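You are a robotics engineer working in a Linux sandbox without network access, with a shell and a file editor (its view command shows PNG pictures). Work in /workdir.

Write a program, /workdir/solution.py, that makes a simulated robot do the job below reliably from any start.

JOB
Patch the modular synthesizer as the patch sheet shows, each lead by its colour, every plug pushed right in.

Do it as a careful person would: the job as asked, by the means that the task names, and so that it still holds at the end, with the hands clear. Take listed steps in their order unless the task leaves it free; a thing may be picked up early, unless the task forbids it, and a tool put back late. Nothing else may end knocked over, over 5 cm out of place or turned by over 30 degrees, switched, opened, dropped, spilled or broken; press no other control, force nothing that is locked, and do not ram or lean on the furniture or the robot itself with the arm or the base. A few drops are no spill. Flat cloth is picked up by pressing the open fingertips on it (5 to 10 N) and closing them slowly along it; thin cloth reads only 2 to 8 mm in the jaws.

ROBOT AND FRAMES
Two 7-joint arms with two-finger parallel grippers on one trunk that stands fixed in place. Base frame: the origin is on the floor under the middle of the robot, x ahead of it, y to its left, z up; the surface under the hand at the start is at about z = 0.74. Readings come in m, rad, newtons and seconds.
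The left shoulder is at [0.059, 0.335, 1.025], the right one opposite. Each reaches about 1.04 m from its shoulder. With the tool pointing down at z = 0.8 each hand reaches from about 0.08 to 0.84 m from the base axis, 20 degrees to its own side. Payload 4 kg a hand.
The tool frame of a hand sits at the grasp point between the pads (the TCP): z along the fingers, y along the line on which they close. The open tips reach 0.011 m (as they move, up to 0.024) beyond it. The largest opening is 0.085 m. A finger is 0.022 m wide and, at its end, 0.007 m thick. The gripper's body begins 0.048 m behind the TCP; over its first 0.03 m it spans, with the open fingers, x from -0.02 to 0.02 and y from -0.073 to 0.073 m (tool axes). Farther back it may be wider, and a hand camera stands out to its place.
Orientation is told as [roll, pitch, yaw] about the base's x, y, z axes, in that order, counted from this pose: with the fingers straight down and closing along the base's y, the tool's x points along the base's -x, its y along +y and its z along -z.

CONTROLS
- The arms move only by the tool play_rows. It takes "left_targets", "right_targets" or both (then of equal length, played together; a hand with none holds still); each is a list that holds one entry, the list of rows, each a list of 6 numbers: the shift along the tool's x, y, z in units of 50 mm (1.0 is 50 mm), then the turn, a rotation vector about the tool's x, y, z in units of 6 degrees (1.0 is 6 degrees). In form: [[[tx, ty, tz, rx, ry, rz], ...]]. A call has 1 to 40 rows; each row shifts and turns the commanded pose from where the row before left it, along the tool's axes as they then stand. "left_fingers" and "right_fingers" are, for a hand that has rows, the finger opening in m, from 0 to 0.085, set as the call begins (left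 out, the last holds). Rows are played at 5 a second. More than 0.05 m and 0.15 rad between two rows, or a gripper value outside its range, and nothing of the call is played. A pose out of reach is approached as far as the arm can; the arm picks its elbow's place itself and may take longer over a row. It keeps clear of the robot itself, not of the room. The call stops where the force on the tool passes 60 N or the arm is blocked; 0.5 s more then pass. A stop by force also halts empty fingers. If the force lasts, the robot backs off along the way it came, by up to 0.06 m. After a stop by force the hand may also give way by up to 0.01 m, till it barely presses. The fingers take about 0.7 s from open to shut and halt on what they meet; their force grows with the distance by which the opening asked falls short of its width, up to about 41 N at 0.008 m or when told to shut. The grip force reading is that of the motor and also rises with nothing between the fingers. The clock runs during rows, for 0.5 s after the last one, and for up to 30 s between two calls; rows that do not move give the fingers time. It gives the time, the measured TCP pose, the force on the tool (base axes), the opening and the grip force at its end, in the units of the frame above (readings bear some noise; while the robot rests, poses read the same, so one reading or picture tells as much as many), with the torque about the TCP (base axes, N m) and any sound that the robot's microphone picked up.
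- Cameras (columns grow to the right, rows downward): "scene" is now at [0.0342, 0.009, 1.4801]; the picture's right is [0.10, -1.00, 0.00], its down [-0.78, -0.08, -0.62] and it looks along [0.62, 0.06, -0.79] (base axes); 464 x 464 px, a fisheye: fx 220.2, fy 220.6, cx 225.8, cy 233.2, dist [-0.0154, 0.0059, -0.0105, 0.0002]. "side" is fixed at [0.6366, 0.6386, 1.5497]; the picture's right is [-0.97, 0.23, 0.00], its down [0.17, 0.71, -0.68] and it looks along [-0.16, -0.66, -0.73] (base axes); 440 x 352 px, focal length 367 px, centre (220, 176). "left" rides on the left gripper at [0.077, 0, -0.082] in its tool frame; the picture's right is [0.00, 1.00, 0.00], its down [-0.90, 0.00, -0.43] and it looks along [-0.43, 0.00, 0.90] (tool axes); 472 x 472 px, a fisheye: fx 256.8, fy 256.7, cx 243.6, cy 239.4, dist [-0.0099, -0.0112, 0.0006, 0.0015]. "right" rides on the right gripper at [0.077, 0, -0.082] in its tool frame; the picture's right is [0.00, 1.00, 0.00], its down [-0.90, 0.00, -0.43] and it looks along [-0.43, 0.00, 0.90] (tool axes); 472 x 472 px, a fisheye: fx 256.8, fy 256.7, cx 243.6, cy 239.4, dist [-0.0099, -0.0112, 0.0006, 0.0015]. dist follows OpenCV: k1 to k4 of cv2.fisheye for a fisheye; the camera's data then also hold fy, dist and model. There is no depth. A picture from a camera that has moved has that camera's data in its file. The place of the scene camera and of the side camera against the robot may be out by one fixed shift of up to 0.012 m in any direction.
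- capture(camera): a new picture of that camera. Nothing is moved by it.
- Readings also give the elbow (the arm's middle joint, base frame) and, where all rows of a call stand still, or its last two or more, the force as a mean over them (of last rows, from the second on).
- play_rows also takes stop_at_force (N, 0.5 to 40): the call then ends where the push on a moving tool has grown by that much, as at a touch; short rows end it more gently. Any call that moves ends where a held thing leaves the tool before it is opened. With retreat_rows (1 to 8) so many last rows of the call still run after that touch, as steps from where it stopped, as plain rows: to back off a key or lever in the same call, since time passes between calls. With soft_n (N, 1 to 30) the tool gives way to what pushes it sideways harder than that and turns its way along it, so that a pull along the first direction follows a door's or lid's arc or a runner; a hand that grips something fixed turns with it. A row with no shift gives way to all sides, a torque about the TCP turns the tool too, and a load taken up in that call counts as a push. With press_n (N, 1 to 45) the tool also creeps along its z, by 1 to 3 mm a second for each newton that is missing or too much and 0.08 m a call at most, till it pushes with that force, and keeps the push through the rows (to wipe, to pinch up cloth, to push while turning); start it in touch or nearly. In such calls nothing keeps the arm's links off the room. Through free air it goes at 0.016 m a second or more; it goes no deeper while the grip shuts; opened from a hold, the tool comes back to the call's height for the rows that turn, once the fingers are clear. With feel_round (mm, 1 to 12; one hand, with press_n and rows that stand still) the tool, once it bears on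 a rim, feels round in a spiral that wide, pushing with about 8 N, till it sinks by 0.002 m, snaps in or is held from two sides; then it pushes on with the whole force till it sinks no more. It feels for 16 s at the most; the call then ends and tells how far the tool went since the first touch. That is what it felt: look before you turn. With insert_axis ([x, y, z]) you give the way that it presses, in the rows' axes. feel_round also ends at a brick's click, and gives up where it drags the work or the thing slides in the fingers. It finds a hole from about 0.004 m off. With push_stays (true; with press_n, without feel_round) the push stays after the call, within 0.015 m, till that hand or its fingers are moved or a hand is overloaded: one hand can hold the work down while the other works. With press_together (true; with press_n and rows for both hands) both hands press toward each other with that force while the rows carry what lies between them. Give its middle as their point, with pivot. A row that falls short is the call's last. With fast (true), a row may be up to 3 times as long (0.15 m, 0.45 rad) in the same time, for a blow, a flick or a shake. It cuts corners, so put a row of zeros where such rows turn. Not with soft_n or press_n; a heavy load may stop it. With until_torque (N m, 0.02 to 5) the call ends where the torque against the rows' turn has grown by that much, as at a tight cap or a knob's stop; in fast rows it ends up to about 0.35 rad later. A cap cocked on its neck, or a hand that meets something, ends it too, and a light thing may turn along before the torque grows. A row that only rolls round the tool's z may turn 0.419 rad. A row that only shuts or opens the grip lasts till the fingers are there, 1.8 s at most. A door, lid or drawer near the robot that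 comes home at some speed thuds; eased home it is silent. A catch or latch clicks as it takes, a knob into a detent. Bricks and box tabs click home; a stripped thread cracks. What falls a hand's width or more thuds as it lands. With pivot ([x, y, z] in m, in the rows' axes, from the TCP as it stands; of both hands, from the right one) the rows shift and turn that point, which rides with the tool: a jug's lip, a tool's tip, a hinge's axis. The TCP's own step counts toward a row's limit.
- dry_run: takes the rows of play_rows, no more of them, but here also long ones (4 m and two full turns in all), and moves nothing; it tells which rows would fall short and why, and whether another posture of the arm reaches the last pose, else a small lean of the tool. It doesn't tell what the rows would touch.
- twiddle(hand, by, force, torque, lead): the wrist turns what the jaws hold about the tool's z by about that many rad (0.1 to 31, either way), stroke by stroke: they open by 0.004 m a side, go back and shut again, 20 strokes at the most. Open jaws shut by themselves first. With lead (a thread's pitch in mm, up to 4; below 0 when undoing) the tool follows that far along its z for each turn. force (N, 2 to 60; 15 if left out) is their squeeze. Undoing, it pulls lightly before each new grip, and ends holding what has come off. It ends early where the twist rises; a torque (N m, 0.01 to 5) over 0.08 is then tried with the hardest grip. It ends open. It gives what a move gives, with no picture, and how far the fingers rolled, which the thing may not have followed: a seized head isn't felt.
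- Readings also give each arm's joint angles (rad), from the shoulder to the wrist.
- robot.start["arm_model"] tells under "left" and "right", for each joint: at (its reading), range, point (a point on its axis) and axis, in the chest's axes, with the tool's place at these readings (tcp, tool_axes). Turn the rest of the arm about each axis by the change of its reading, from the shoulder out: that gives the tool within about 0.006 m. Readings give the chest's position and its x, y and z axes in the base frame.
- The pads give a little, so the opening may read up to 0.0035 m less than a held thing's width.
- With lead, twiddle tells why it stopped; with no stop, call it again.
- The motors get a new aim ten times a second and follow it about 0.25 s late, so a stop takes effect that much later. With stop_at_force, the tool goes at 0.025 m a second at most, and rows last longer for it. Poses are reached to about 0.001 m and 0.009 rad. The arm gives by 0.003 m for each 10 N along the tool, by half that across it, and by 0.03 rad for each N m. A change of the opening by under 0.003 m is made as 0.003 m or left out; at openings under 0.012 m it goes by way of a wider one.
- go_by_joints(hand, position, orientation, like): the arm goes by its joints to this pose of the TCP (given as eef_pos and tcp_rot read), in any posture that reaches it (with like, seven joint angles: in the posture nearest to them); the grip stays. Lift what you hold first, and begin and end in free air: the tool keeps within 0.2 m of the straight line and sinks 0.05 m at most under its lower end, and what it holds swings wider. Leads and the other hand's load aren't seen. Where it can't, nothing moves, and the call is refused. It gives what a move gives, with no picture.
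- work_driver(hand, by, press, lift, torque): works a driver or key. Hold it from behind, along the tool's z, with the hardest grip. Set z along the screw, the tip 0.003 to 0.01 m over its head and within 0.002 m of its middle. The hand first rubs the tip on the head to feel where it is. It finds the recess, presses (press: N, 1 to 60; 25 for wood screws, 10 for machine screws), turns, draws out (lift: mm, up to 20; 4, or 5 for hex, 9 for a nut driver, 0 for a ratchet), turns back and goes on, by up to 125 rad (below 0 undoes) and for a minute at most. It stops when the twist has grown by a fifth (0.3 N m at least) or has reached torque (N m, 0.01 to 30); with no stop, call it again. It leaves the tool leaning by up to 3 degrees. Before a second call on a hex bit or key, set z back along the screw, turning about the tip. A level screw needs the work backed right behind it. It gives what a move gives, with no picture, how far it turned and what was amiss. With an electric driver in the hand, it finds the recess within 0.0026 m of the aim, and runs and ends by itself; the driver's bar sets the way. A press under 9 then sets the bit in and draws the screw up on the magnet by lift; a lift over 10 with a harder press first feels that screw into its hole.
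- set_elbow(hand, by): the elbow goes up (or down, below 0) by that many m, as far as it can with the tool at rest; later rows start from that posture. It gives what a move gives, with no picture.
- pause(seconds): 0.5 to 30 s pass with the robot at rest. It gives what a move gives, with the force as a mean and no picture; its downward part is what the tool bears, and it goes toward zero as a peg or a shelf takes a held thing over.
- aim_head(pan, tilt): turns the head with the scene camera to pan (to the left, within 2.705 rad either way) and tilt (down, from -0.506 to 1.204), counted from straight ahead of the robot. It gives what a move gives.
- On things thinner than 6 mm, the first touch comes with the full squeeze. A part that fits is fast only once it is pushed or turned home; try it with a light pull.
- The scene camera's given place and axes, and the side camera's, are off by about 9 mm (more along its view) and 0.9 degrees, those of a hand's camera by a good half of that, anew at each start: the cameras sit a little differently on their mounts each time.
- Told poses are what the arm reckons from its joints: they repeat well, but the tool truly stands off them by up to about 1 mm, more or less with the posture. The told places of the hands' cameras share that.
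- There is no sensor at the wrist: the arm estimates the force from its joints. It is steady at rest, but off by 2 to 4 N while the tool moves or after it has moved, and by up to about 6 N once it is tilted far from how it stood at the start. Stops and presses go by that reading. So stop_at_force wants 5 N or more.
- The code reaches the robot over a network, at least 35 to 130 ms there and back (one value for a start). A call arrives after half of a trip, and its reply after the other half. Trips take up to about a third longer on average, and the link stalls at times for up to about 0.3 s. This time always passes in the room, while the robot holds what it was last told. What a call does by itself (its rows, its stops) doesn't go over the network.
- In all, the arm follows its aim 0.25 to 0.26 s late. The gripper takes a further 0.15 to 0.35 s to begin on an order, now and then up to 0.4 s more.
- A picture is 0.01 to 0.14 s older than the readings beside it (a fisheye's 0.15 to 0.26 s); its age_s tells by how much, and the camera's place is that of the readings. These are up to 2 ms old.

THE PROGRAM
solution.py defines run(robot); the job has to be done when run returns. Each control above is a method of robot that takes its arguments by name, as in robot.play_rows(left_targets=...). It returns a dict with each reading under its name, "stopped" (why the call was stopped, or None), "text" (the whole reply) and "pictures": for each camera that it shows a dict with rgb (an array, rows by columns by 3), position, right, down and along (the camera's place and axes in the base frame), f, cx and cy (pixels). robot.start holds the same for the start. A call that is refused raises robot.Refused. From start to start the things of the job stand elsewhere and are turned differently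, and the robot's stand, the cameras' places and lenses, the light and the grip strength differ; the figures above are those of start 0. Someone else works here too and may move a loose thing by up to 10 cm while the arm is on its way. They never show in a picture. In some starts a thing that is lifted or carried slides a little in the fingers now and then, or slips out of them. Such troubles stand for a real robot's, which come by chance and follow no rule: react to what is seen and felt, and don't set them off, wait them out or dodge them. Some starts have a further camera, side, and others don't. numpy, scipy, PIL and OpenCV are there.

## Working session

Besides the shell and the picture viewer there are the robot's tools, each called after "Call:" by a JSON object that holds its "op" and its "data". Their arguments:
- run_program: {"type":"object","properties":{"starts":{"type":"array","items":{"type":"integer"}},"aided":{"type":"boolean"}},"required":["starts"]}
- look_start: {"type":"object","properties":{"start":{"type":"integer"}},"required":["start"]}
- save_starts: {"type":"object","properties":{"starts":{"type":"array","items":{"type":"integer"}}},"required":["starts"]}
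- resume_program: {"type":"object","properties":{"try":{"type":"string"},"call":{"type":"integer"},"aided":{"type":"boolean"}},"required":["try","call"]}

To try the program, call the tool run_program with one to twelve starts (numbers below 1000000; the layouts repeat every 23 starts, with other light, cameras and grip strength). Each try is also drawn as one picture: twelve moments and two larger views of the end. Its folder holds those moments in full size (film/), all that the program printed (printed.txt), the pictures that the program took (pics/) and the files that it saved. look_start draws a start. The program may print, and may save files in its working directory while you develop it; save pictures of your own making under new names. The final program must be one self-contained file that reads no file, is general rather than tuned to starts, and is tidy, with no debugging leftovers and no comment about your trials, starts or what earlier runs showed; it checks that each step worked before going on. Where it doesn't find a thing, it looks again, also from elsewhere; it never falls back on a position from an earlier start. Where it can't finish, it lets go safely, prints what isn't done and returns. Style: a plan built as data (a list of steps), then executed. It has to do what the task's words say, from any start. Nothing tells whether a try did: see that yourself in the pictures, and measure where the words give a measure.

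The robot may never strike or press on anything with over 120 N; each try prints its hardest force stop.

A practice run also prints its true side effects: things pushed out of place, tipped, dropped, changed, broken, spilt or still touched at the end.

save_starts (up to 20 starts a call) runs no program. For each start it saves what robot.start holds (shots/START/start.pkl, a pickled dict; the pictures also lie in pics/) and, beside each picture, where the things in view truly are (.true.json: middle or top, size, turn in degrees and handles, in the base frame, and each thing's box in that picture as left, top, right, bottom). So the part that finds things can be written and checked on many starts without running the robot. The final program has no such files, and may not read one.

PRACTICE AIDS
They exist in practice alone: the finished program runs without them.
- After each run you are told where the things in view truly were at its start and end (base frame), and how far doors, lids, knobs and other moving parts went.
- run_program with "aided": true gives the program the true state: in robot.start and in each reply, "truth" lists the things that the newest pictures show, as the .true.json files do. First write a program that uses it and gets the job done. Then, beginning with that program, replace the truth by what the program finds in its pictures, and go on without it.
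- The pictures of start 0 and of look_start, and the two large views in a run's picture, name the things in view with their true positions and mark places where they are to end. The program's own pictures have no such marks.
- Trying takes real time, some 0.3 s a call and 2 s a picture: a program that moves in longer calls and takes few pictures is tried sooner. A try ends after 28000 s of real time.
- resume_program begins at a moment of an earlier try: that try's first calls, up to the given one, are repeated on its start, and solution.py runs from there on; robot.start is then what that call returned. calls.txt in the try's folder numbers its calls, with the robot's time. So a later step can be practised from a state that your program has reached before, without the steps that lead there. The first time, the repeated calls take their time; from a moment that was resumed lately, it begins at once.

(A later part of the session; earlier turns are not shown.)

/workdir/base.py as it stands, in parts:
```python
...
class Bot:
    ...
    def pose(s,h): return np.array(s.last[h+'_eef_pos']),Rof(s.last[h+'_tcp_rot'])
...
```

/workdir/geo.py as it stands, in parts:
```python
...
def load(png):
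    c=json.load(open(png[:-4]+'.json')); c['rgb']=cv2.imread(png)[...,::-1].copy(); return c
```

```bash
mkdir -p /workdir/src; cd /workdir; cat > src/a_head.py <<'E'
"""Patch a modular synthesizer as its patch sheet shows."""
from dataclasses import dataclass, field

import cv2
import numpy as np
from scipy import ndimage
from scipy.optimize import least_squares, linear_sum_assignment
from scipy.spatial.transform import Rotation

HANDS = ("left", "right")
COLOURS = ("red", "yellow", "blue", "green", "orange", "white")

# Lengths are in m and angles in degrees.  The bench frame has its origin on the
# table under the middle jack, x into the panel, y to the left and z up.
TABLE_Z = 0.74
JACK_PITCH, JACK_Z = 0.030, 0.1085
PANEL_FACES = "LLDDDLBBLLDDDLL"     # face behind each jack: light, dark or blue
JACKS = len(PANEL_FACES)


# ---------------------------------------------------------------- geometry

def turn(axis, degrees):
    return Rotation.from_euler(axis, degrees, degrees=True).as_matrix()


FINGERS_DOWN = np.diag([-1.0, 1.0, -1.0])


def tool_axes(tilt, yaw=0.0):
    """Tool axes with the fingers leaning forward by tilt and heading along yaw."""
    return turn("z", yaw) @ turn("y", -tilt) @ FINGERS_DOWN


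def heading(yaw):
    return turn("z", yaw)[:, 0]


def jack_y(jack):
    return ((JACKS - 1) / 2 - jack) * JACK_PITCH


def jack_place(jack):
    return np.array([0.0, jack_y(jack), JACK_Z])


@dataclass
class Pose:
    p: np.ndarray
    R: np.ndarray

    def __matmul__(self, other):
        return Pose(self.p + self.R @ other.p, self.R @ other.R)

    def __call__(self, points):
        return np.asarray(points) @ self.R.T + self.p

    def inverse(self):
        return Pose(-self.R.T @ self.p, self.R.T)

    def shifted(self, by):
        return Pose(self.p + np.asarray(by, float), self.R)


def pose_from(values):
    """Pose from a shift and a rotation vector."""
    return Pose(np.array(values[:3], float), Rotation.from_rotvec(values[3:6]).as_matrix())


def bench_pose(x, y, z, yaw):
    return Pose(np.array([x, y, z], float), turn("z", yaw))


@dataclass
class View:
    """A picture with its lens and its camera's pose (axes: right, down, along)."""
    rgb: np.ndarray
    lens: dict
    pose: Pose

    @classmethod
    def of(cls, picture):
        u, _, vt = np.linalg.svd(np.array([picture[k] for k in ("right", "down", "along")], float).T)
        lens = {"f": np.array([picture["f"], picture.get("fy", picture["f"])]),
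                "c": np.array([picture["cx"], picture["cy"]]), "dist": picture.get("dist")}
        return cls(np.asarray(picture["rgb"], np.float32), lens,
                   Pose(np.array(picture["position"], float), u @ vt))

    def placed(self, pose):
        return View(self.rgb, self.lens, pose)

    def _stretch(self, angle):
        return np.polyval([*self.lens["dist"][::-1], 1.0], angle * angle)

    def project(self, points):
        q = (np.asarray(points) - self.pose.p) @ self.pose.R
        if self.lens["dist"] is None:
            scale = 1 / np.maximum(q[..., 2], 1e-6)
        else:
            radius = np.hypot(q[..., 0], q[..., 1]) + 1e-12
            angle = np.arctan2(radius, q[..., 2])
            scale = angle * self._stretch(np.minimum(angle, 1.3)) / radius
        return q[..., :2] * scale[..., None] * self.lens["f"] + self.lens["c"]

    def rays(self, pixels):
        xy = (np.asarray(pixels, float) - self.lens["c"]) / self.lens["f"]
        radius = np.linalg.norm(xy, axis=-1, keepdims=True) + 1e-12
        angle = np.arctan(radius)
        if self.lens["dist"] is not None:
            for _ in range(6):
                angle = radius / self._stretch(np.minimum(angle, 1.3))
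        return np.concatenate([xy / radius * np.sin(angle), np.cos(angle)], -1) @ self.pose.R.T

    def at_height(self, pixels, z):
        rays = self.rays(pixels)
        return self.pose.p + rays * ((z - self.pose.p[2]) / np.minimum(rays[..., 2:], -1e-6))

    def sample(self, points, image=None):
        """The picture's values at a two-dimensional array of points."""
        pixels = self.project(points).astype(np.float32)
        return cv2.remap(self.rgb if image is None else image, pixels[..., 0], pixels[..., 1], cv2.INTER_LINEAR)


def patch_of_points(middle, right, down, half_width, half_height, step):
    """A grid of points in a plane, laid out like a picture."""
    nu, nv = round(half_width / step), round(half_height / step)
    u, v = np.meshgrid(np.arange(-nu, nu + 1) * step, np.arange(-nv, nv + 1) * step)
    return np.asarray(middle) + u[..., None] * np.asarray(right) + v[..., None] * np.asarray(down)


def correlation(samples, pattern):
    samples, pattern = samples - samples.mean(-1, keepdims=True), pattern - pattern.mean()
    return samples @ pattern / (np.linalg.norm(samples, axis=-1) * np.linalg.norm(pattern) + 1e-6)

E
cat > src/b_panel.py <<'E'

# ---------------------------------------------------------------- finding the panel

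def find_panel(view):
    """The bench's rough pose from the panel's light, dark and blue faces, and a score up to 1."""
    red, green, blue = np.moveaxis(cv2.GaussianBlur(view.rgb, (0, 0), 0.8) + 8, -1, 0)
    blueness = np.log(blue / red)
    count, _, stats, middles = cv2.connectedComponentsWithStats(
        ((blueness > 0.45) & (blue > 35) & (blue > green)).astype(np.uint8))
    blobs = sorted(range(1, count), key=lambda k: -stats[k, cv2.CC_STAT_AREA])[:8]
    faces = np.repeat(list(PANEL_FACES), 6)
    marks = np.array([[0, jack_y(j) + dy, z] for j in range(JACKS)
                      for dy in (-0.009, 0.009) for z in (0.025, 0.070, 0.120)])
    blue_middle = marks[faces == "B"].mean(0)

    def best_of(xs, ys, yaws, anchor):
        found = []
        for yaw in yaws:
            places = np.array([[x, y, TABLE_Z] for x in xs for y in ys]) - turn("z", yaw) @ anchor
            points = places[:, None] + marks @ turn("z", yaw).T
            score = (0.7 * correlation(view.sample(points, np.log(red)), 1.0 * (faces == "L"))
                     + 0.3 * correlation(view.sample(points, blueness), 1.0 * (faces == "B")))
            found.append((score.max(), *places[score.argmax(), :2], yaw))
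        return max(found)

    best, wide, fine = (0.0, 0.7, 0.0, 0.0), np.arange(-0.04, 0.041, 0.008), np.arange(-0.016, 0.017, 0.002)
    for k in blobs:
        x, y, _ = view.at_height(middles[k], TABLE_Z + blue_middle[2])
        if 0.35 < np.hypot(x, y) < 1.2:
            best = max(best, best_of(x + wide, y + wide, np.arange(-75, 76, 3.0), blue_middle * [1, 1, 0]))
    score, x, y, yaw = best_of(best[1] + fine, best[2] + fine, best[3] + np.arange(-4, 4.1, 0.5), np.zeros(3))
    return bench_pose(x, y, TABLE_Z, yaw), score


def spot_jacks(view, reach, least=0.85):
    """The pixel of each jack seen within reach of where the view (in the bench frame) expects it."""
    step, size = 0.0004, 20
    radius = np.hypot(*np.mgrid[-size:size + 1, -size:size + 1]) * step
    red, found = np.ascontiguousarray(view.rgb[..., 0]), {}
    for jack, face in enumerate(PANEL_FACES):
        sight = jack_place(jack) - view.pose.p
        if sight[0] < 0.45 * np.linalg.norm(sight):
            continue
        look = np.select([radius < 0.002, radius < 0.0055], [0.1, 0.6], 1.0 if face == "L" else 0.2)
        blur = max(1.5, 0.8 * np.linalg.norm(sight) / view.lens["f"][0] / step)
        half = reach + size * step
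        points = patch_of_points(jack_place(jack), (0, -1, 0), (0, 0, -1), half, half, step)
        match = cv2.matchTemplate(view.sample(points, red), cv2.GaussianBlur(look.astype(np.float32), (0, 0), blur),
                                  cv2.TM_CCOEFF_NORMED)
        row, col = np.unravel_index(match.argmax(), match.shape)
        if match[row, col] > least and 0 < min(row, col) and max(row, col) < len(match) - 1:
            down, right = ((a - c) / (2 * (a - 2 * b + c)) for a, b, c in
                           (match[row - 1:row + 2, col], match[row, col - 1:col + 2]))
            found[jack] = view.project(points[row + size, col + size] - np.array([0, right, down]) * step)
    return found

E
cat > dev.py <<'E'
import glob,json,pickle,sys,os
src=''.join(open(f).read() for f in sorted(glob.glob('/workdir/src/[a-y]_*.py')))
exec(compile(src,'sol','exec'))
np.set_printoptions(suppress=True,linewidth=200,precision=4)
def loadv(png):
    c=json.load(open(png[:-4]+'.json')); c['rgb']=cv2.imread(png)[...,::-1].copy(); return View.of(c)
def save(name,im): cv2.imwrite('/workdir/v/'+name,np.clip(im[...,::-1] if im.ndim==3 else im,0,255).astype(np.uint8))
def yaw_of(R): return np.degrees(np.arctan2(R[1,0],R[0,0]))
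E
cat > t4.py <<'E'
from dev import *
import time
for i in range(23):
    d=pickle.load(open(f'shots/{i}/start.pkl','rb')); out=[]; t=time.time()
    for c in ['scene','left','right']:
        B,s=find_panel(View.of(d['pictures'][c])); out.append(f'{c} {B.p[0]:.3f} {B.p[1]:.3f} {yaw_of(B.R):.1f} s={s:.2f}')
    print(i,' | '.join(out),round(time.time()-t,1))
E
python3 t4.py
```

```text
0 scene 0.713 0.016 0.5 s=0.96 | left 0.693 0.014 0.5 s=0.76 | right 0.693 0.018 -0.5 s=0.72 0.8
1 scene 0.702 0.044 -0.5 s=0.94 | left 0.703 0.021 1.0 s=0.83 | right 0.690 0.018 -1.0 s=0.80 0.7
2 scene 0.723 0.115 -0.5 s=0.95 | left 0.871 -0.086 76.0 s=0.43 | right 1.095 -0.456 -36.0 s=0.22 0.8
3 scene 0.659 0.069 0.0 s=0.95 | left 0.645 0.072 0.5 s=0.83 | right 0.640 0.072 -0.5 s=0.81 0.8
4 scene 0.635 -0.465 -46.0 s=0.94 | left 1.036 0.440 -71.0 s=0.43 | right 0.644 -0.484 -46.0 s=0.95 1.0
5 scene 0.650 0.071 0.0 s=0.95 | left 0.652 0.065 -1.0 s=0.88 | right 0.649 0.071 -0.5 s=0.89 0.9
6 scene 0.656 0.463 1.0 s=0.94 | left 0.648 0.472 -0.5 s=0.94 | right 0.650 0.463 -1.5 s=0.84 0.9
7 scene 0.717 0.055 0.0 s=0.95 | left 0.690 0.071 2.0 s=0.69 | right 0.691 0.068 -1.0 s=0.67 1.0
8 scene 0.690 0.027 1.0 s=0.92 | left 0.711 0.016 -1.5 s=0.84 | right 0.693 0.020 0.5 s=0.83 0.7
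9 scene 0.720 0.054 -1.0 s=0.94 | left 0.691 0.017 2.0 s=0.76 | right 0.709 0.019 3.0 s=0.89 0.7
10 scene 0.720 0.038 -0.5 s=0.93 | left 0.692 0.023 1.5 s=0.81 | right 0.575 -0.184 71.5 s=0.46 0.6
11 scene 0.642 0.120 -2.0 s=0.95 | left 0.644 0.127 0.5 s=0.85 | right 0.651 0.121 -0.5 s=0.76 1.1
12 scene 0.710 0.078 -2.0 s=0.90 | left 0.654 -0.081 29.5 s=0.36 | right 0.631 -0.111 60.0 s=0.38 0.6
13 scene 0.723 0.043 -1.5 s=0.91 | left 0.688 0.026 2.0 s=0.67 | right 0.694 0.021 -1.0 s=0.70 0.9
14 scene 0.689 0.044 0.0 s=0.93 | left 0.691 0.021 0.5 s=0.75 | right 0.532 -0.199 62.5 s=0.48 0.8
15 scene 0.694 0.013 0.5 s=0.84 | left 0.694 0.016 1.0 s=0.79 | right 0.704 0.021 1.0 s=0.78 0.7
16 scene 0.713 -0.064 0.5 s=0.95 | left 0.636 -0.201 32.5 s=0.41 | right 0.698 -0.085 -1.0 s=0.75 0.6
17 scene 0.699 0.049 0.5 s=0.88 | left 0.687 0.018 -0.5 s=0.84 | right 0.699 0.017 1.5 s=0.81 0.8
18 scene 0.703 0.042 -5.0 s=0.83 | left 0.702 0.020 1.5 s=0.89 | right 0.699 0.017 1.0 s=0.88 0.8
19 scene 0.719 0.123 1.5 s=0.93 | left 0.689 0.116 -3.5 s=0.91 | right 0.693 0.118 -3.5 s=0.60 0.9
20 scene 0.650 0.081 -0.5 s=0.96 | left 0.641 0.069 0.0 s=0.88 | right 0.654 0.069 -0.5 s=0.90 0.7
21 scene 0.610 0.542 44.0 s=0.93 | left 0.588 0.540 45.5 s=0.97 | right 0.556 0.214 -77.0 s=0.42 0.6
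22 scene 0.705 0.076 -1.0 s=0.93 | left 0.698 0.073 0.5 s=0.81 | right 0.691 0.071 -0.5 s=0.72 0.7
```

```bash
cd /workdir && ls && ls runs src && cat src/a_head.py src/b_panel.py dev.py base.py
```

```text
base.py
body.py
dev.py
geo.py
kin.py
mont.py
pics
runs
shots
solution.py
src
start0
t1.py
t2.py
t3.py
t4.py
up.py
v
runs:
003_start0
004_start0
005_start0
006_start0
007_start0
008_start0
009_start0

src:
a_head.py
b_panel.py
"""Patch a modular synthesizer as its patch sheet shows."""
from dataclasses import dataclass, field

import cv2
import numpy as np
from scipy import ndimage
from scipy.optimize import least_squares, linear_sum_assignment
from scipy.spatial.transform import Rotation

HANDS = ("left", "right")
COLOURS = ("red", "yellow", "blue", "green", "orange", "white")

# Lengths are in m and angles in degrees.  The bench frame has its origin on the
# table under the middle jack, x into the panel, y to the left and z up.
TABLE_Z = 0.74
JACK_PITCH, JACK_Z = 0.030, 0.1085
PANEL_FACES = "LLDDDLBBLLDDDLL"     # face behind each jack: light, dark or blue
JACKS = len(PANEL_FACES)


# ---------------------------------------------------------------- geometry

def turn(axis, degrees):
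    return Rotation.from_euler(axis, degrees, degrees=True).as_matrix()


FINGERS_DOWN = np.diag([-1.0, 1.0, -1.0])


def tool_axes(tilt, yaw=0.0):
    """Tool axes with the fingers leaning forward by tilt and heading along yaw."""
    return turn("z", yaw) @ turn("y", -tilt) @ FINGERS_DOWN


def heading(yaw):
    return turn("z", yaw)[:, 0]


def jack_y(jack):
    return ((JACKS - 1) / 2 - jack) * JACK_PITCH


def jack_place(jack):
    return np.array([0.0, jack_y(jack), JACK_Z])


@dataclass
class Pose:
    p: np.ndarray
    R: np.ndarray

    def __matmul__(self, other):
        return Pose(self.p + self.R @ other.p, self.R @ other.R)

    def __call__(self, points):
        return np.asarray(points) @ self.R.T + self.p

    def inverse(self):
        return Pose(-self.R.T @ self.p, self.R.T)

    def shifted(self, by):
        return Pose(self.p + np.asarray(by, float), self.R)


def pose_from(values):
    """Pose from a shift and a rotation vector."""
    return Pose(np.array(values[:3], float), Rotation.from_rotvec(values[3:6]).as_matrix())


def bench_pose(x, y, z, yaw):
    return Pose(np.array([x, y, z], float), turn("z", yaw))


@dataclass
class View:
    """A picture with its lens and its camera's pose (axes: right, down, along)."""
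    rgb: np.ndarray
    lens: dict
    pose: Pose

    @classmethod
    def of(cls, picture):
        u, _, vt = np.linalg.svd(np.array([picture[k] for k in ("right", "down", "along")], float).T)
        lens = {"f": np.array([picture["f"], picture.get("fy", picture["f"])]),
                "c": np.array([picture["cx"], picture["cy"]]), "dist": picture.get("dist")}
        return cls(np.asarray(picture["rgb"], np.float32), lens,
                   Pose(np.array(picture["position"], float), u @ vt))

    def placed(self, pose):
        return View(self.rgb, self.lens, pose)

    def _stretch(self, angle):
        return np.polyval([*self.lens["dist"][::-1], 1.0], angle * angle)

    def project(self, points):
        q = (np.asarray(points) - self.pose.p) @ self.pose.R
        if self.lens["dist"] is None:
            scale = 1 / np.maximum(q[..., 2], 1e-6)
        else:
            radius = np.hypot(q[..., 0], q[..., 1]) + 1e-12
            angle = np.arctan2(radius, q[..., 2])
            scale = angle * self._stretch(np.minimum(angle, 1.3)) / radius
        return q[..., :2] * scale[..., None] * self.lens["f"] + self.lens["c"]

    def rays(self, pixels):
        xy = (np.asarray(pixels, float) - self.lens["c"]) / self.lens["f"]
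        radius = np.linalg.norm(xy, axis=-1, keepdims=True) + 1e-12
        angle = np.arctan(radius)
        if self.lens["dist"] is not None:
            for _ in range(6):
                angle = radius / self._stretch(np.minimum(angle, 1.3))
        return np.concatenate([xy / radius * np.sin(angle), np.cos(angle)], -1) @ self.pose.R.T

    def at_height(self, pixels, z):
        rays = self.rays(pixels)
        return self.pose.p + rays * ((z - self.pose.p[2]) / np.minimum(rays[..., 2:], -1e-6))

    def sample(self, points, image=None):
        """The picture's values at a two-dimensional array of points."""
        pixels = self.project(points).astype(np.float32)
        return cv2.remap(self.rgb if image is None else image, pixels[..., 0], pixels[..., 1], cv2.INTER_LINEAR)


def patch_of_points(middle, right, down, half_width, half_height, step):
    """A grid of points in a plane, laid out like a picture."""
    nu, nv = round(half_width / step), round(half_height / step)
    u, v = np.meshgrid(np.arange(-nu, nu + 1) * step, np.arange(-nv, nv + 1) * step)
    return np.asarray(middle) + u[..., None] * np.asarray(right) + v[..., None] * np.asarray(down)


def correlation(samples, pattern):
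    samples, pattern = samples - samples.mean(-1, keepdims=True), pattern - pattern.mean()
    return samples @ pattern / (np.linalg.norm(samples, axis=-1) * np.linalg.norm(pattern) + 1e-6)


# ---------------------------------------------------------------- finding the panel

def find_panel(view):
    """The bench's rough pose from the panel's light, dark and blue faces, and a score up to 1."""
    red, green, blue = np.moveaxis(cv2.GaussianBlur(view.rgb, (0, 0), 0.8) + 8, -1, 0)
    blueness = np.log(blue / red)
    count, _, stats, middles = cv2.connectedComponentsWithStats(
        ((blueness > 0.45) & (blue > 35) & (blue > green)).astype(np.uint8))
    blobs = sorted(range(1, count), key=lambda k: -stats[k, cv2.CC_STAT_AREA])[:8]
    faces = np.repeat(list(PANEL_FACES), 6)
    marks = np.array([[0, jack_y(j) + dy, z] for j in range(JACKS)
                      for dy in (-0.009, 0.009) for z in (0.025, 0.070, 0.120)])
    blue_middle = marks[faces == "B"].mean(0)

    def best_of(xs, ys, yaws, anchor):
        found = []
        for yaw in yaws:
            places = np.array([[x, y, TABLE_Z] for x in xs for y in ys]) - turn("z", yaw) @ anchor
            points = places[:, None] + marks @ turn("z", yaw).T
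            score = (0.7 * correlation(view.sample(points, np.log(red)), 1.0 * (faces == "L"))
                     + 0.3 * correlation(view.sample(points, blueness), 1.0 * (faces == "B")))
            found.append((score.max(), *places[score.argmax(), :2], yaw))
        return max(found)

    best, wide, fine = (0.0, 0.7, 0.0, 0.0), np.arange(-0.04, 0.041, 0.008), np.arange(-0.016, 0.017, 0.002)
    for k in blobs:
        x, y, _ = view.at_height(middles[k], TABLE_Z + blue_middle[2])
        if 0.35 < np.hypot(x, y) < 1.2:
            best = max(best, best_of(x + wide, y + wide, np.arange(-75, 76, 3.0), blue_middle * [1, 1, 0]))
    score, x, y, yaw = best_of(best[1] + fine, best[2] + fine, best[3] + np.arange(-4, 4.1, 0.5), np.zeros(3))
    return bench_pose(x, y, TABLE_Z, yaw), score


def spot_jacks(view, reach, least=0.85):
    """The pixel of each jack seen within reach of where the view (in the bench frame) expects it."""
    step, size = 0.0004, 20
    radius = np.hypot(*np.mgrid[-size:size + 1, -size:size + 1]) * step
    red, found = np.ascontiguousarray(view.rgb[..., 0]), {}
    for jack, face in enumerate(PANEL_FACES):
        sight = jack_place(jack) - view.pose.p
        if sight[0] < 0.45 * np.linalg.norm(sight):
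            continue
        look = np.select([radius < 0.002, radius < 0.0055], [0.1, 0.6], 1.0 if face == "L" else 0.2)
        blur = max(1.5, 0.8 * np.linalg.norm(sight) / view.lens["f"][0] / step)
        half = reach + size * step
        points = patch_of_points(jack_place(jack), (0, -1, 0), (0, 0, -1), half, half, step)
        match = cv2.matchTemplate(view.sample(points, red), cv2.GaussianBlur(look.astype(np.float32), (0, 0), blur),
                                  cv2.TM_CCOEFF_NORMED)
        row, col = np.unravel_index(match.argmax(), match.shape)
        if match[row, col] > least and 0 < min(row, col) and max(row, col) < len(match) - 1:
            down, right = ((a - c) / (2 * (a - 2 * b + c)) for a, b, c in
                           (match[row - 1:row + 2, col], match[row, col - 1:col + 2]))
            found[jack] = view.project(points[row + size, col + size] - np.array([0, right, down]) * step)
    return found

import glob,json,pickle,sys,os
src=''.join(open(f).read() for f in sorted(glob.glob('/workdir/src/[a-y]_*.py')))
exec(compile(src,'sol','exec'))
np.set_printoptions(suppress=True,linewidth=200,precision=4)
def loadv(png):
    c=json.load(open(png[:-4]+'.json')); c['rgb']=cv2.imread(png)[...,::-1].copy(); return View.of(c)
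def save(name,im): cv2.imwrite('/workdir/v/'+name,np.clip(im[...,::-1] if im.ndim==3 else im,0,255).astype(np.uint8))
def yaw_of(R): return np.degrees(np.arctan2(R[1,0],R[0,0]))
import numpy as np, pickle, os, time
from scipy.spatial.transform import Rotation as Rot
np.set_printoptions(suppress=True,linewidth=200)
R0=np.diag([-1.,1,-1])
def Rof(rpy): return Rot.from_euler('xyz',rpy).as_matrix()@R0
def Rt(tilt,yaw=0): return Rof([0,-np.radians(tilt),np.radians(yaw)])
class Bot:
    def __init__(s,robot):
        s.r=robot; s.last=robot.start; s.cmd={h:s.pose(h) for h in('left','right')}
    def pose(s,h): return np.array(s.last[h+'_eef_pos']),Rof(s.last[h+'_tcp_rot'])
    def rows(s,p,R,p1,R1,step=0.04,ang=0.12):
        rv=Rot.from_matrix(R.T@R1).as_rotvec(); d=np.asarray(p1)-p
        n=int(max(1,np.ceil(np.linalg.norm(d)/step),np.ceil(np.linalg.norm(rv)/ang))); out=[]
        for i in range(n):
            Ri=R@Rot.from_rotvec(rv*i/n).as_matrix()
            out.append(list(Ri.T@d/n/0.05)+list(np.degrees(rv/n)/6))
        return [[float(x) for x in r] for r in out]
    def move(s,h,p1=None,R1=None,fingers=None,step=0.04,still=0,show=True,**kw):
        p,R=s.cmd[h]; R1=R if R1 is None else R1; p1=p if p1 is None else np.array(p1,float)
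        rows=s.rows(p,R,p1,R1,step)+[[0.]*6]*still
        a={h+'_targets':[rows]}
        if fingers is not None: a[h+'_fingers']=fingers
        s.last=s.r.play_rows(**a,**kw)
        q,Q=s.pose(h)
        s.cmd[h]=(q,Q) if s.last['stopped'] or 'press_n' in kw else (p1,R1)
        if show: print('move',h,np.round(q,4),'err',np.round((q-p1)*1000,1),np.round(np.degrees(Rot.from_matrix(R1.T@Q).as_rotvec()),1),'F',s.last[h+'_wrist_force'],'w',s.last[h+'_gripper_width'],s.last[h+'_finger_force'],s.last['stopped'],'t',s.last['time_s'],{k:v for k,v in s.last.items() if not k.startswith(('left_','right_','chest','head','text','time','stopped','pictures','truth','left joints','right joints'))})
        return s.last
    def cap(s,c):
        r=s.r.capture(camera=c); s.truth=r.get('truth'); return r['pictures'][c]
    def plugs(s,col,cam='right'):
        s.cap(cam); t=s.truth['things'] if isinstance(s.truth,dict) else s.truth
        if isinstance(t,dict): t=sum(t.values(),[])
        out=[x for x in t if x['name']==col+' patch plug']
        print(col,' | '.join(f"{x['centre']} yaw {(x['yaw']+270)%360-180:.0f} tilt {90-x.get('tilt',0)}" for x in out)); return out
    def flip(s,h):
        q=list(s.last[h+'_joint angles']); q[4]-=np.pi; q[5]*=-1; q[6]-=np.pi
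        s.last=s.r.go_by_joints(hand=h,position=s.last[h+'_eef_pos'],orientation=s.last[h+'_tcp_rot'],like=q); s.cmd[h]=s.pose(h)
def dirv(a): return np.array([np.cos(np.radians(a)),np.sin(np.radians(a)),0])
```

```bash
cd /workdir && cat body.py kin.py t2.py t4.py; nproc; free -g
```

```text
T=25
def geo(T):
    t=np.radians(T); dz=0.0235*np.cos(t)+0.011*np.sin(t)+0.001-0.006; fr=0.0235*np.sin(t)+0.011*np.cos(t)+0.003
    return dz,fr
def pick(b,h,c,a):
    dz,fr=geo(T)
    p=np.array(c)-(fr-0.011)*dirv(a); p[2]=0.746+dz
    b.move(h,[p[0]-0.02,p[1],0.92],Rt(T,a),fingers=0.024,show=False)
    b.move(h,p+[0,0,0.04]-0.01*dirv(a),Rt(T,a),still=2,show=False); b.cap(h)
    b.move(h,p,step=0.02,still=1); b.cap('right')
    b.move(h,fingers=0.0,still=4)
    b.move(h,p+[-0.01,0,0.06],step=0.02,show=False)
def jp(j):
    dz,fr=geo(T); return np.array([0.701-fr,0.02+(7-j)*0.03,0.849+dz])
def insert(b,h,j,off=(0,0,0)):
    p=jp(j)+off
    b.move(h,p-[0.018,0,0],Rt(T,0),step=0.025,still=2); b.cap('right')
    b.move(h,p+[0.006,0,0],step=0.003,still=2,stop_at_force=22)
    b.move(h,b.pose(h)[0],show=False)
    b.move(h,fingers=0.02,still=3,show=False)
    b.move(h,b.cmd[h][0]+[-0.015,0,0.07],step=0.02,still=2,show=False); b.cap(h); b.cap('right')
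def run(robot):
    b=Bot(robot); h='left'
    b.move('right',[0.55,-0.15,0.93],Rof([np.radians(80),0,0]),show=False)
    b.flip('left')
    pick(b,'left',[0.579,0.095,0.746],-11)
    dz,fr=geo(T)
    J=np.array([0.701,0.02+(7-4)*0.03,0.849])
    def trial(oy,oz,pitch=0,yaw=0,feel=False):
        Q=Rot.from_euler('yz',[pitch,yaw],degrees=True).as_matrix(); R=Q@Rt(T)
        tip=Q@np.array([fr+0.015,0,-dz]); p=J+[0,oy,oz]-tip
        b.move(h,p-[0.006,0,0],R,step=0.02,show=False,still=1)
        if feel:
            r=b.move(h,p-[0.001,0,0],show=False)
            r=b.move(h,still=3,press_n=18,feel_round=5,insert_axis=list(R.T@[1,0,0]),show=False)
            print(r['text'].split('head pan')[1][18:],r['time_s'])
        else: r=b.move(h,p+[0.023,0,0],step=0.003,still=2,stop_at_force=20,show=False)
        q,_=b.pose(h); print((oy,oz,pitch,yaw),'in',np.round((q-p)*1000,1),r[h+'_wrist_force'],r.get('heard'),(r['stopped'] or '')[:60])
        b.cmd[h]=b.pose(h)
        r=b.move(h,q-[0.003,0,0],still=1,show=False); f=[]
        r=b.move(h,q-[0.028,0,0],step=0.003,show=False,stop_at_force=5); 
        if r['stopped']: print('   out',r['stopped'][:100],r[h+'_wrist_force'],np.round((b.pose(h)[0]-p)*1000,1))
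        b.move(h,q-[0.028,0,0],step=0.01,show=False); b.cmd[h]=b.pose(h)
    b.move(h,jp(4)-[0.03,0,0],Rt(T),step=0.02)
    for a in [(0,0),(0.002,0),(-0.002,0),(0,0.002),(0,-0.002),(0.003,0),(0,-0.003),(0,0.003)]: trial(*a)
    b.plugs('red')
    for a in [(0,0,6),(0,0,-6),(0,0,0,6),(0,0,12)]: trial(*a)
    b.plugs('red')
    trial(0.004,0,feel=True); trial(0,-0.004,feel=True); trial(0,0,feel=True)
    b.plugs('red')
import numpy as np, pickle
from scipy.spatial.transform import Rotation as Rot
from base import Rt,Rof
class Arm:
    def __init__(s,m,chest):
        s.at=np.array(m['at']); s.pt=np.array(m['point'])+chest; s.ax=np.array(m['axis']); s.ax/=np.linalg.norm(s.ax,axis=1)[:,None]
        s.tcp=np.array(m['tcp'])+chest; s.R=np.array(m['tool_axes']).T; s.lim=np.array(m['range'])
    def fk(s,q):
        R=np.eye(3); t=np.zeros(3); P=[];A=[]
        for i in range(7):
            P.append(R@s.pt[i]+t); A.append(R@s.ax[i])
            Q=Rot.from_rotvec(A[-1]*(q[i]-s.at[i])).as_matrix(); R=Q@R; t=Q@(t-P[-1])+P[-1]
        return R@s.tcp+t,R@s.R,np.array(P),np.array(A)
    def swivel(s,P):
        d=P[5]-P[1]; d/=np.linalg.norm(d); side=np.cross([0,0,1],d); side/=np.linalg.norm(side); up=np.cross(d,side); e=P[3]-P[1]
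        return np.arctan2(e@side,e@up),d
    def ik(s,p,R,sw,q):
        q=np.array(q,float)
        for it in range(60):
            p0,R0,P,A=s.fk(q); a,d=s.swivel(P)
            e=np.r_[p-p0,0.3*Rot.from_matrix(R@R0.T).as_rotvec(),0.1*(sw-a)]
            if np.linalg.norm(e)<1e-4: return q
            J=np.vstack([np.cross(A,p0-P).T,0.3*A.T,[0.1*(s.swivel(s.fk(q+1e-4*np.eye(7)[i])[2])[0]-a)/1e-4 if i<4 else 0 for i in range(7)]])
            dq=np.linalg.solve(J.T@J+1e-4*np.eye(7),J.T@e); q+=dq*min(1,0.4/abs(dq).max())
        return None
if __name__=='__main__':
    d=pickle.load(open('shots/0/start.pkl','rb')); A=Arm(d['arm_model']['left'],np.array(d['chest position']))
    print(np.degrees(A.swivel(A.fk(A.at)[2])[0]))
    for p in [(0.6,0.0,0.77),(0.6,0.3,0.77),(0.55,0.75,0.77)]:
        for sw in [0,30,60,80]:
            out=[]
            q=A.at
            for yaw in [90,45,0,-45,-90]:
                r=A.ik(np.array(p),Rt(25,yaw),np.radians(sw),q)
                if r is None: out.append(f'{yaw}:none'); continue
                q=r; out.append(f'{yaw}:({q[4]:.2f},{q[5]:.2f},{q[6]:.2f})')
            print(p,sw,np.round(q[:4],2),*out)
from geo import *
from scipy.optimize import least_squares
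from scipy.spatial.transform import Rotation as Rot
LIGHT=[1,1,0,0,0,1,0,0,1,1,0,0,0,1,1]
S=0.0004
def templ(light):
    g=np.arange(-20,21)*S; r=np.hypot(*np.meshgrid(g,g))
    t=np.where(r<0.002,0.1,np.where(r<0.0055,0.6,1.0 if light else 0.2)).astype(np.float32)
    return cv2.GaussianBlur(t,(0,0),2)
def adj(c,m):
    R=cam_R(c); d=dict(c); d['position']=np.array(c['position'])+R.T@m[:3]
    R2=Rot.from_rotvec(m[3:]).as_matrix()@R; d['right'],d['down'],d['along']=R2; return d
def jacks(p): return np.array([[p[0]-np.sin(p[3])*(7-i)*p[4],p[1]+np.cos(p[3])*(7-i)*p[4],p[2]] for i in range(15)])
cams=[load(f'runs/003_start0/pics/{n}_left.png') for n in ['000']]+[load(f'runs/004_start0/pics/{n}_left.png') for n in ['011','014','016','019','021','024','027','029','031']]
p=np.array([0.704,0.016,0.845,0,0.03]); m=np.zeros(6)
for it in range(3):
    obs=[]
    for ci,c in enumerate(cams):
        ca=adj(c,m)
        for i,J in enumerate(jacks(p)):
            w=40 if it==0 else 28
            g=np.arange(-w,w+1)*S; Y,Z=np.meshgrid(-g,-g); P=J+np.stack([0*Y,Y,Z],-1)
            uv=project(ca,P).astype(np.float32); im=cv2.remap(c['rgb'][...,0].astype(np.float32),uv[...,0],uv[...,1],cv2.INTER_CUBIC)
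            s=cv2.matchTemplate(im,templ(LIGHT[i]),cv2.TM_CCOEFF_NORMED); a,b=np.unravel_index(s.argmax(),s.shape)
            if s.max()<0.8 or min(a,b)==0 or max(a,b)==s.shape[0]-1: continue
            da=(s[a-1,b]-s[a+1,b])/2/(s[a-1,b]-2*s[a,b]+s[a+1,b]); db=(s[a,b-1]-s[a,b+1])/2/(s[a,b-1]-2*s[a,b]+s[a,b+1])
            Q=J+np.array([0,-(b+db+20-w)*S,-(a+da+20-w)*S]); obs.append((ci,i,project(ca,Q),s.max()))
    def res(x):
        Js=jacks(x[:5]); cs=[adj(c,x[5:]) for c in cams]
        return np.concatenate([project(cs[ci],Js[i])-uv for ci,i,uv,_ in obs]+[x[5:8]/0.004*0.2,x[8:]/0.008*0.2])
    r=least_squares(res,np.r_[p,m],loss='soft_l1',f_scale=0.3,x_scale=0.001); p,m=r.x[:5],r.x[5:]
    print(len(obs),p.round(5),m[:3].round(4),np.degrees(m[3:]).round(2),np.sqrt(np.mean(r.fun**2)))
print(np.sqrt(np.diag(np.linalg.inv(r.jac.T@r.jac)))*0.25*1000)
R=r.fun[:-6].reshape(-1,2)
for ci in range(len(cams)): print(ci,' '.join(f'{o[1]}:{e[0]:.1f},{e[1]:.1f}({o[3]:.2f})' for o,e in zip(obs,R) if o[0]==ci))
c=adj(load('runs/004_start0/pics/024_left.png'),m)
S=0.0001
x=np.arange(0.62,0.53,-S); y=np.arange(0.12,0.02,-S)
Y,X=np.meshgrid(y,x); P=np.stack([X,Y,np.full_like(X,0.747)],-1)
uv=project(c,P).astype(np.float32)
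im=cv2.remap(c['rgb'],uv[...,0],uv[...,1],cv2.INTER_CUBIC); im=(255*(im/255.)**0.7).astype(np.uint8)
for (a,b,t) in [(0.579,0.095,-11),(0.568,0.043,-13)]:
    for s in range(-26,27,2):
        q=np.array([a,b])+s*0.001*np.array([np.cos(np.radians(t)),np.sin(np.radians(t))])
        cv2.circle(im,(int((0.12-q[1])/S),int((0.62-q[0])/S)),4 if s%10==0 else 2,(0,255,255),-1)
cv2.imwrite('v/a.png',im[...,::-1])
from dev import *
import time
for i in range(23):
    d=pickle.load(open(f'shots/{i}/start.pkl','rb')); out=[]; t=time.time()
    for c in ['scene','left','right']:
        B,s=find_panel(View.of(d['pictures'][c])); out.append(f'{c} {B.p[0]:.3f} {B.p[1]:.3f} {yaw_of(B.R):.1f} s={s:.2f}')
    print(i,' | '.join(out),round(time.time()-t,1))
2
               total        used        free      shared  buff/cache   available
Mem:               3           0           3           0           0           3
Swap:              0           0           0
```

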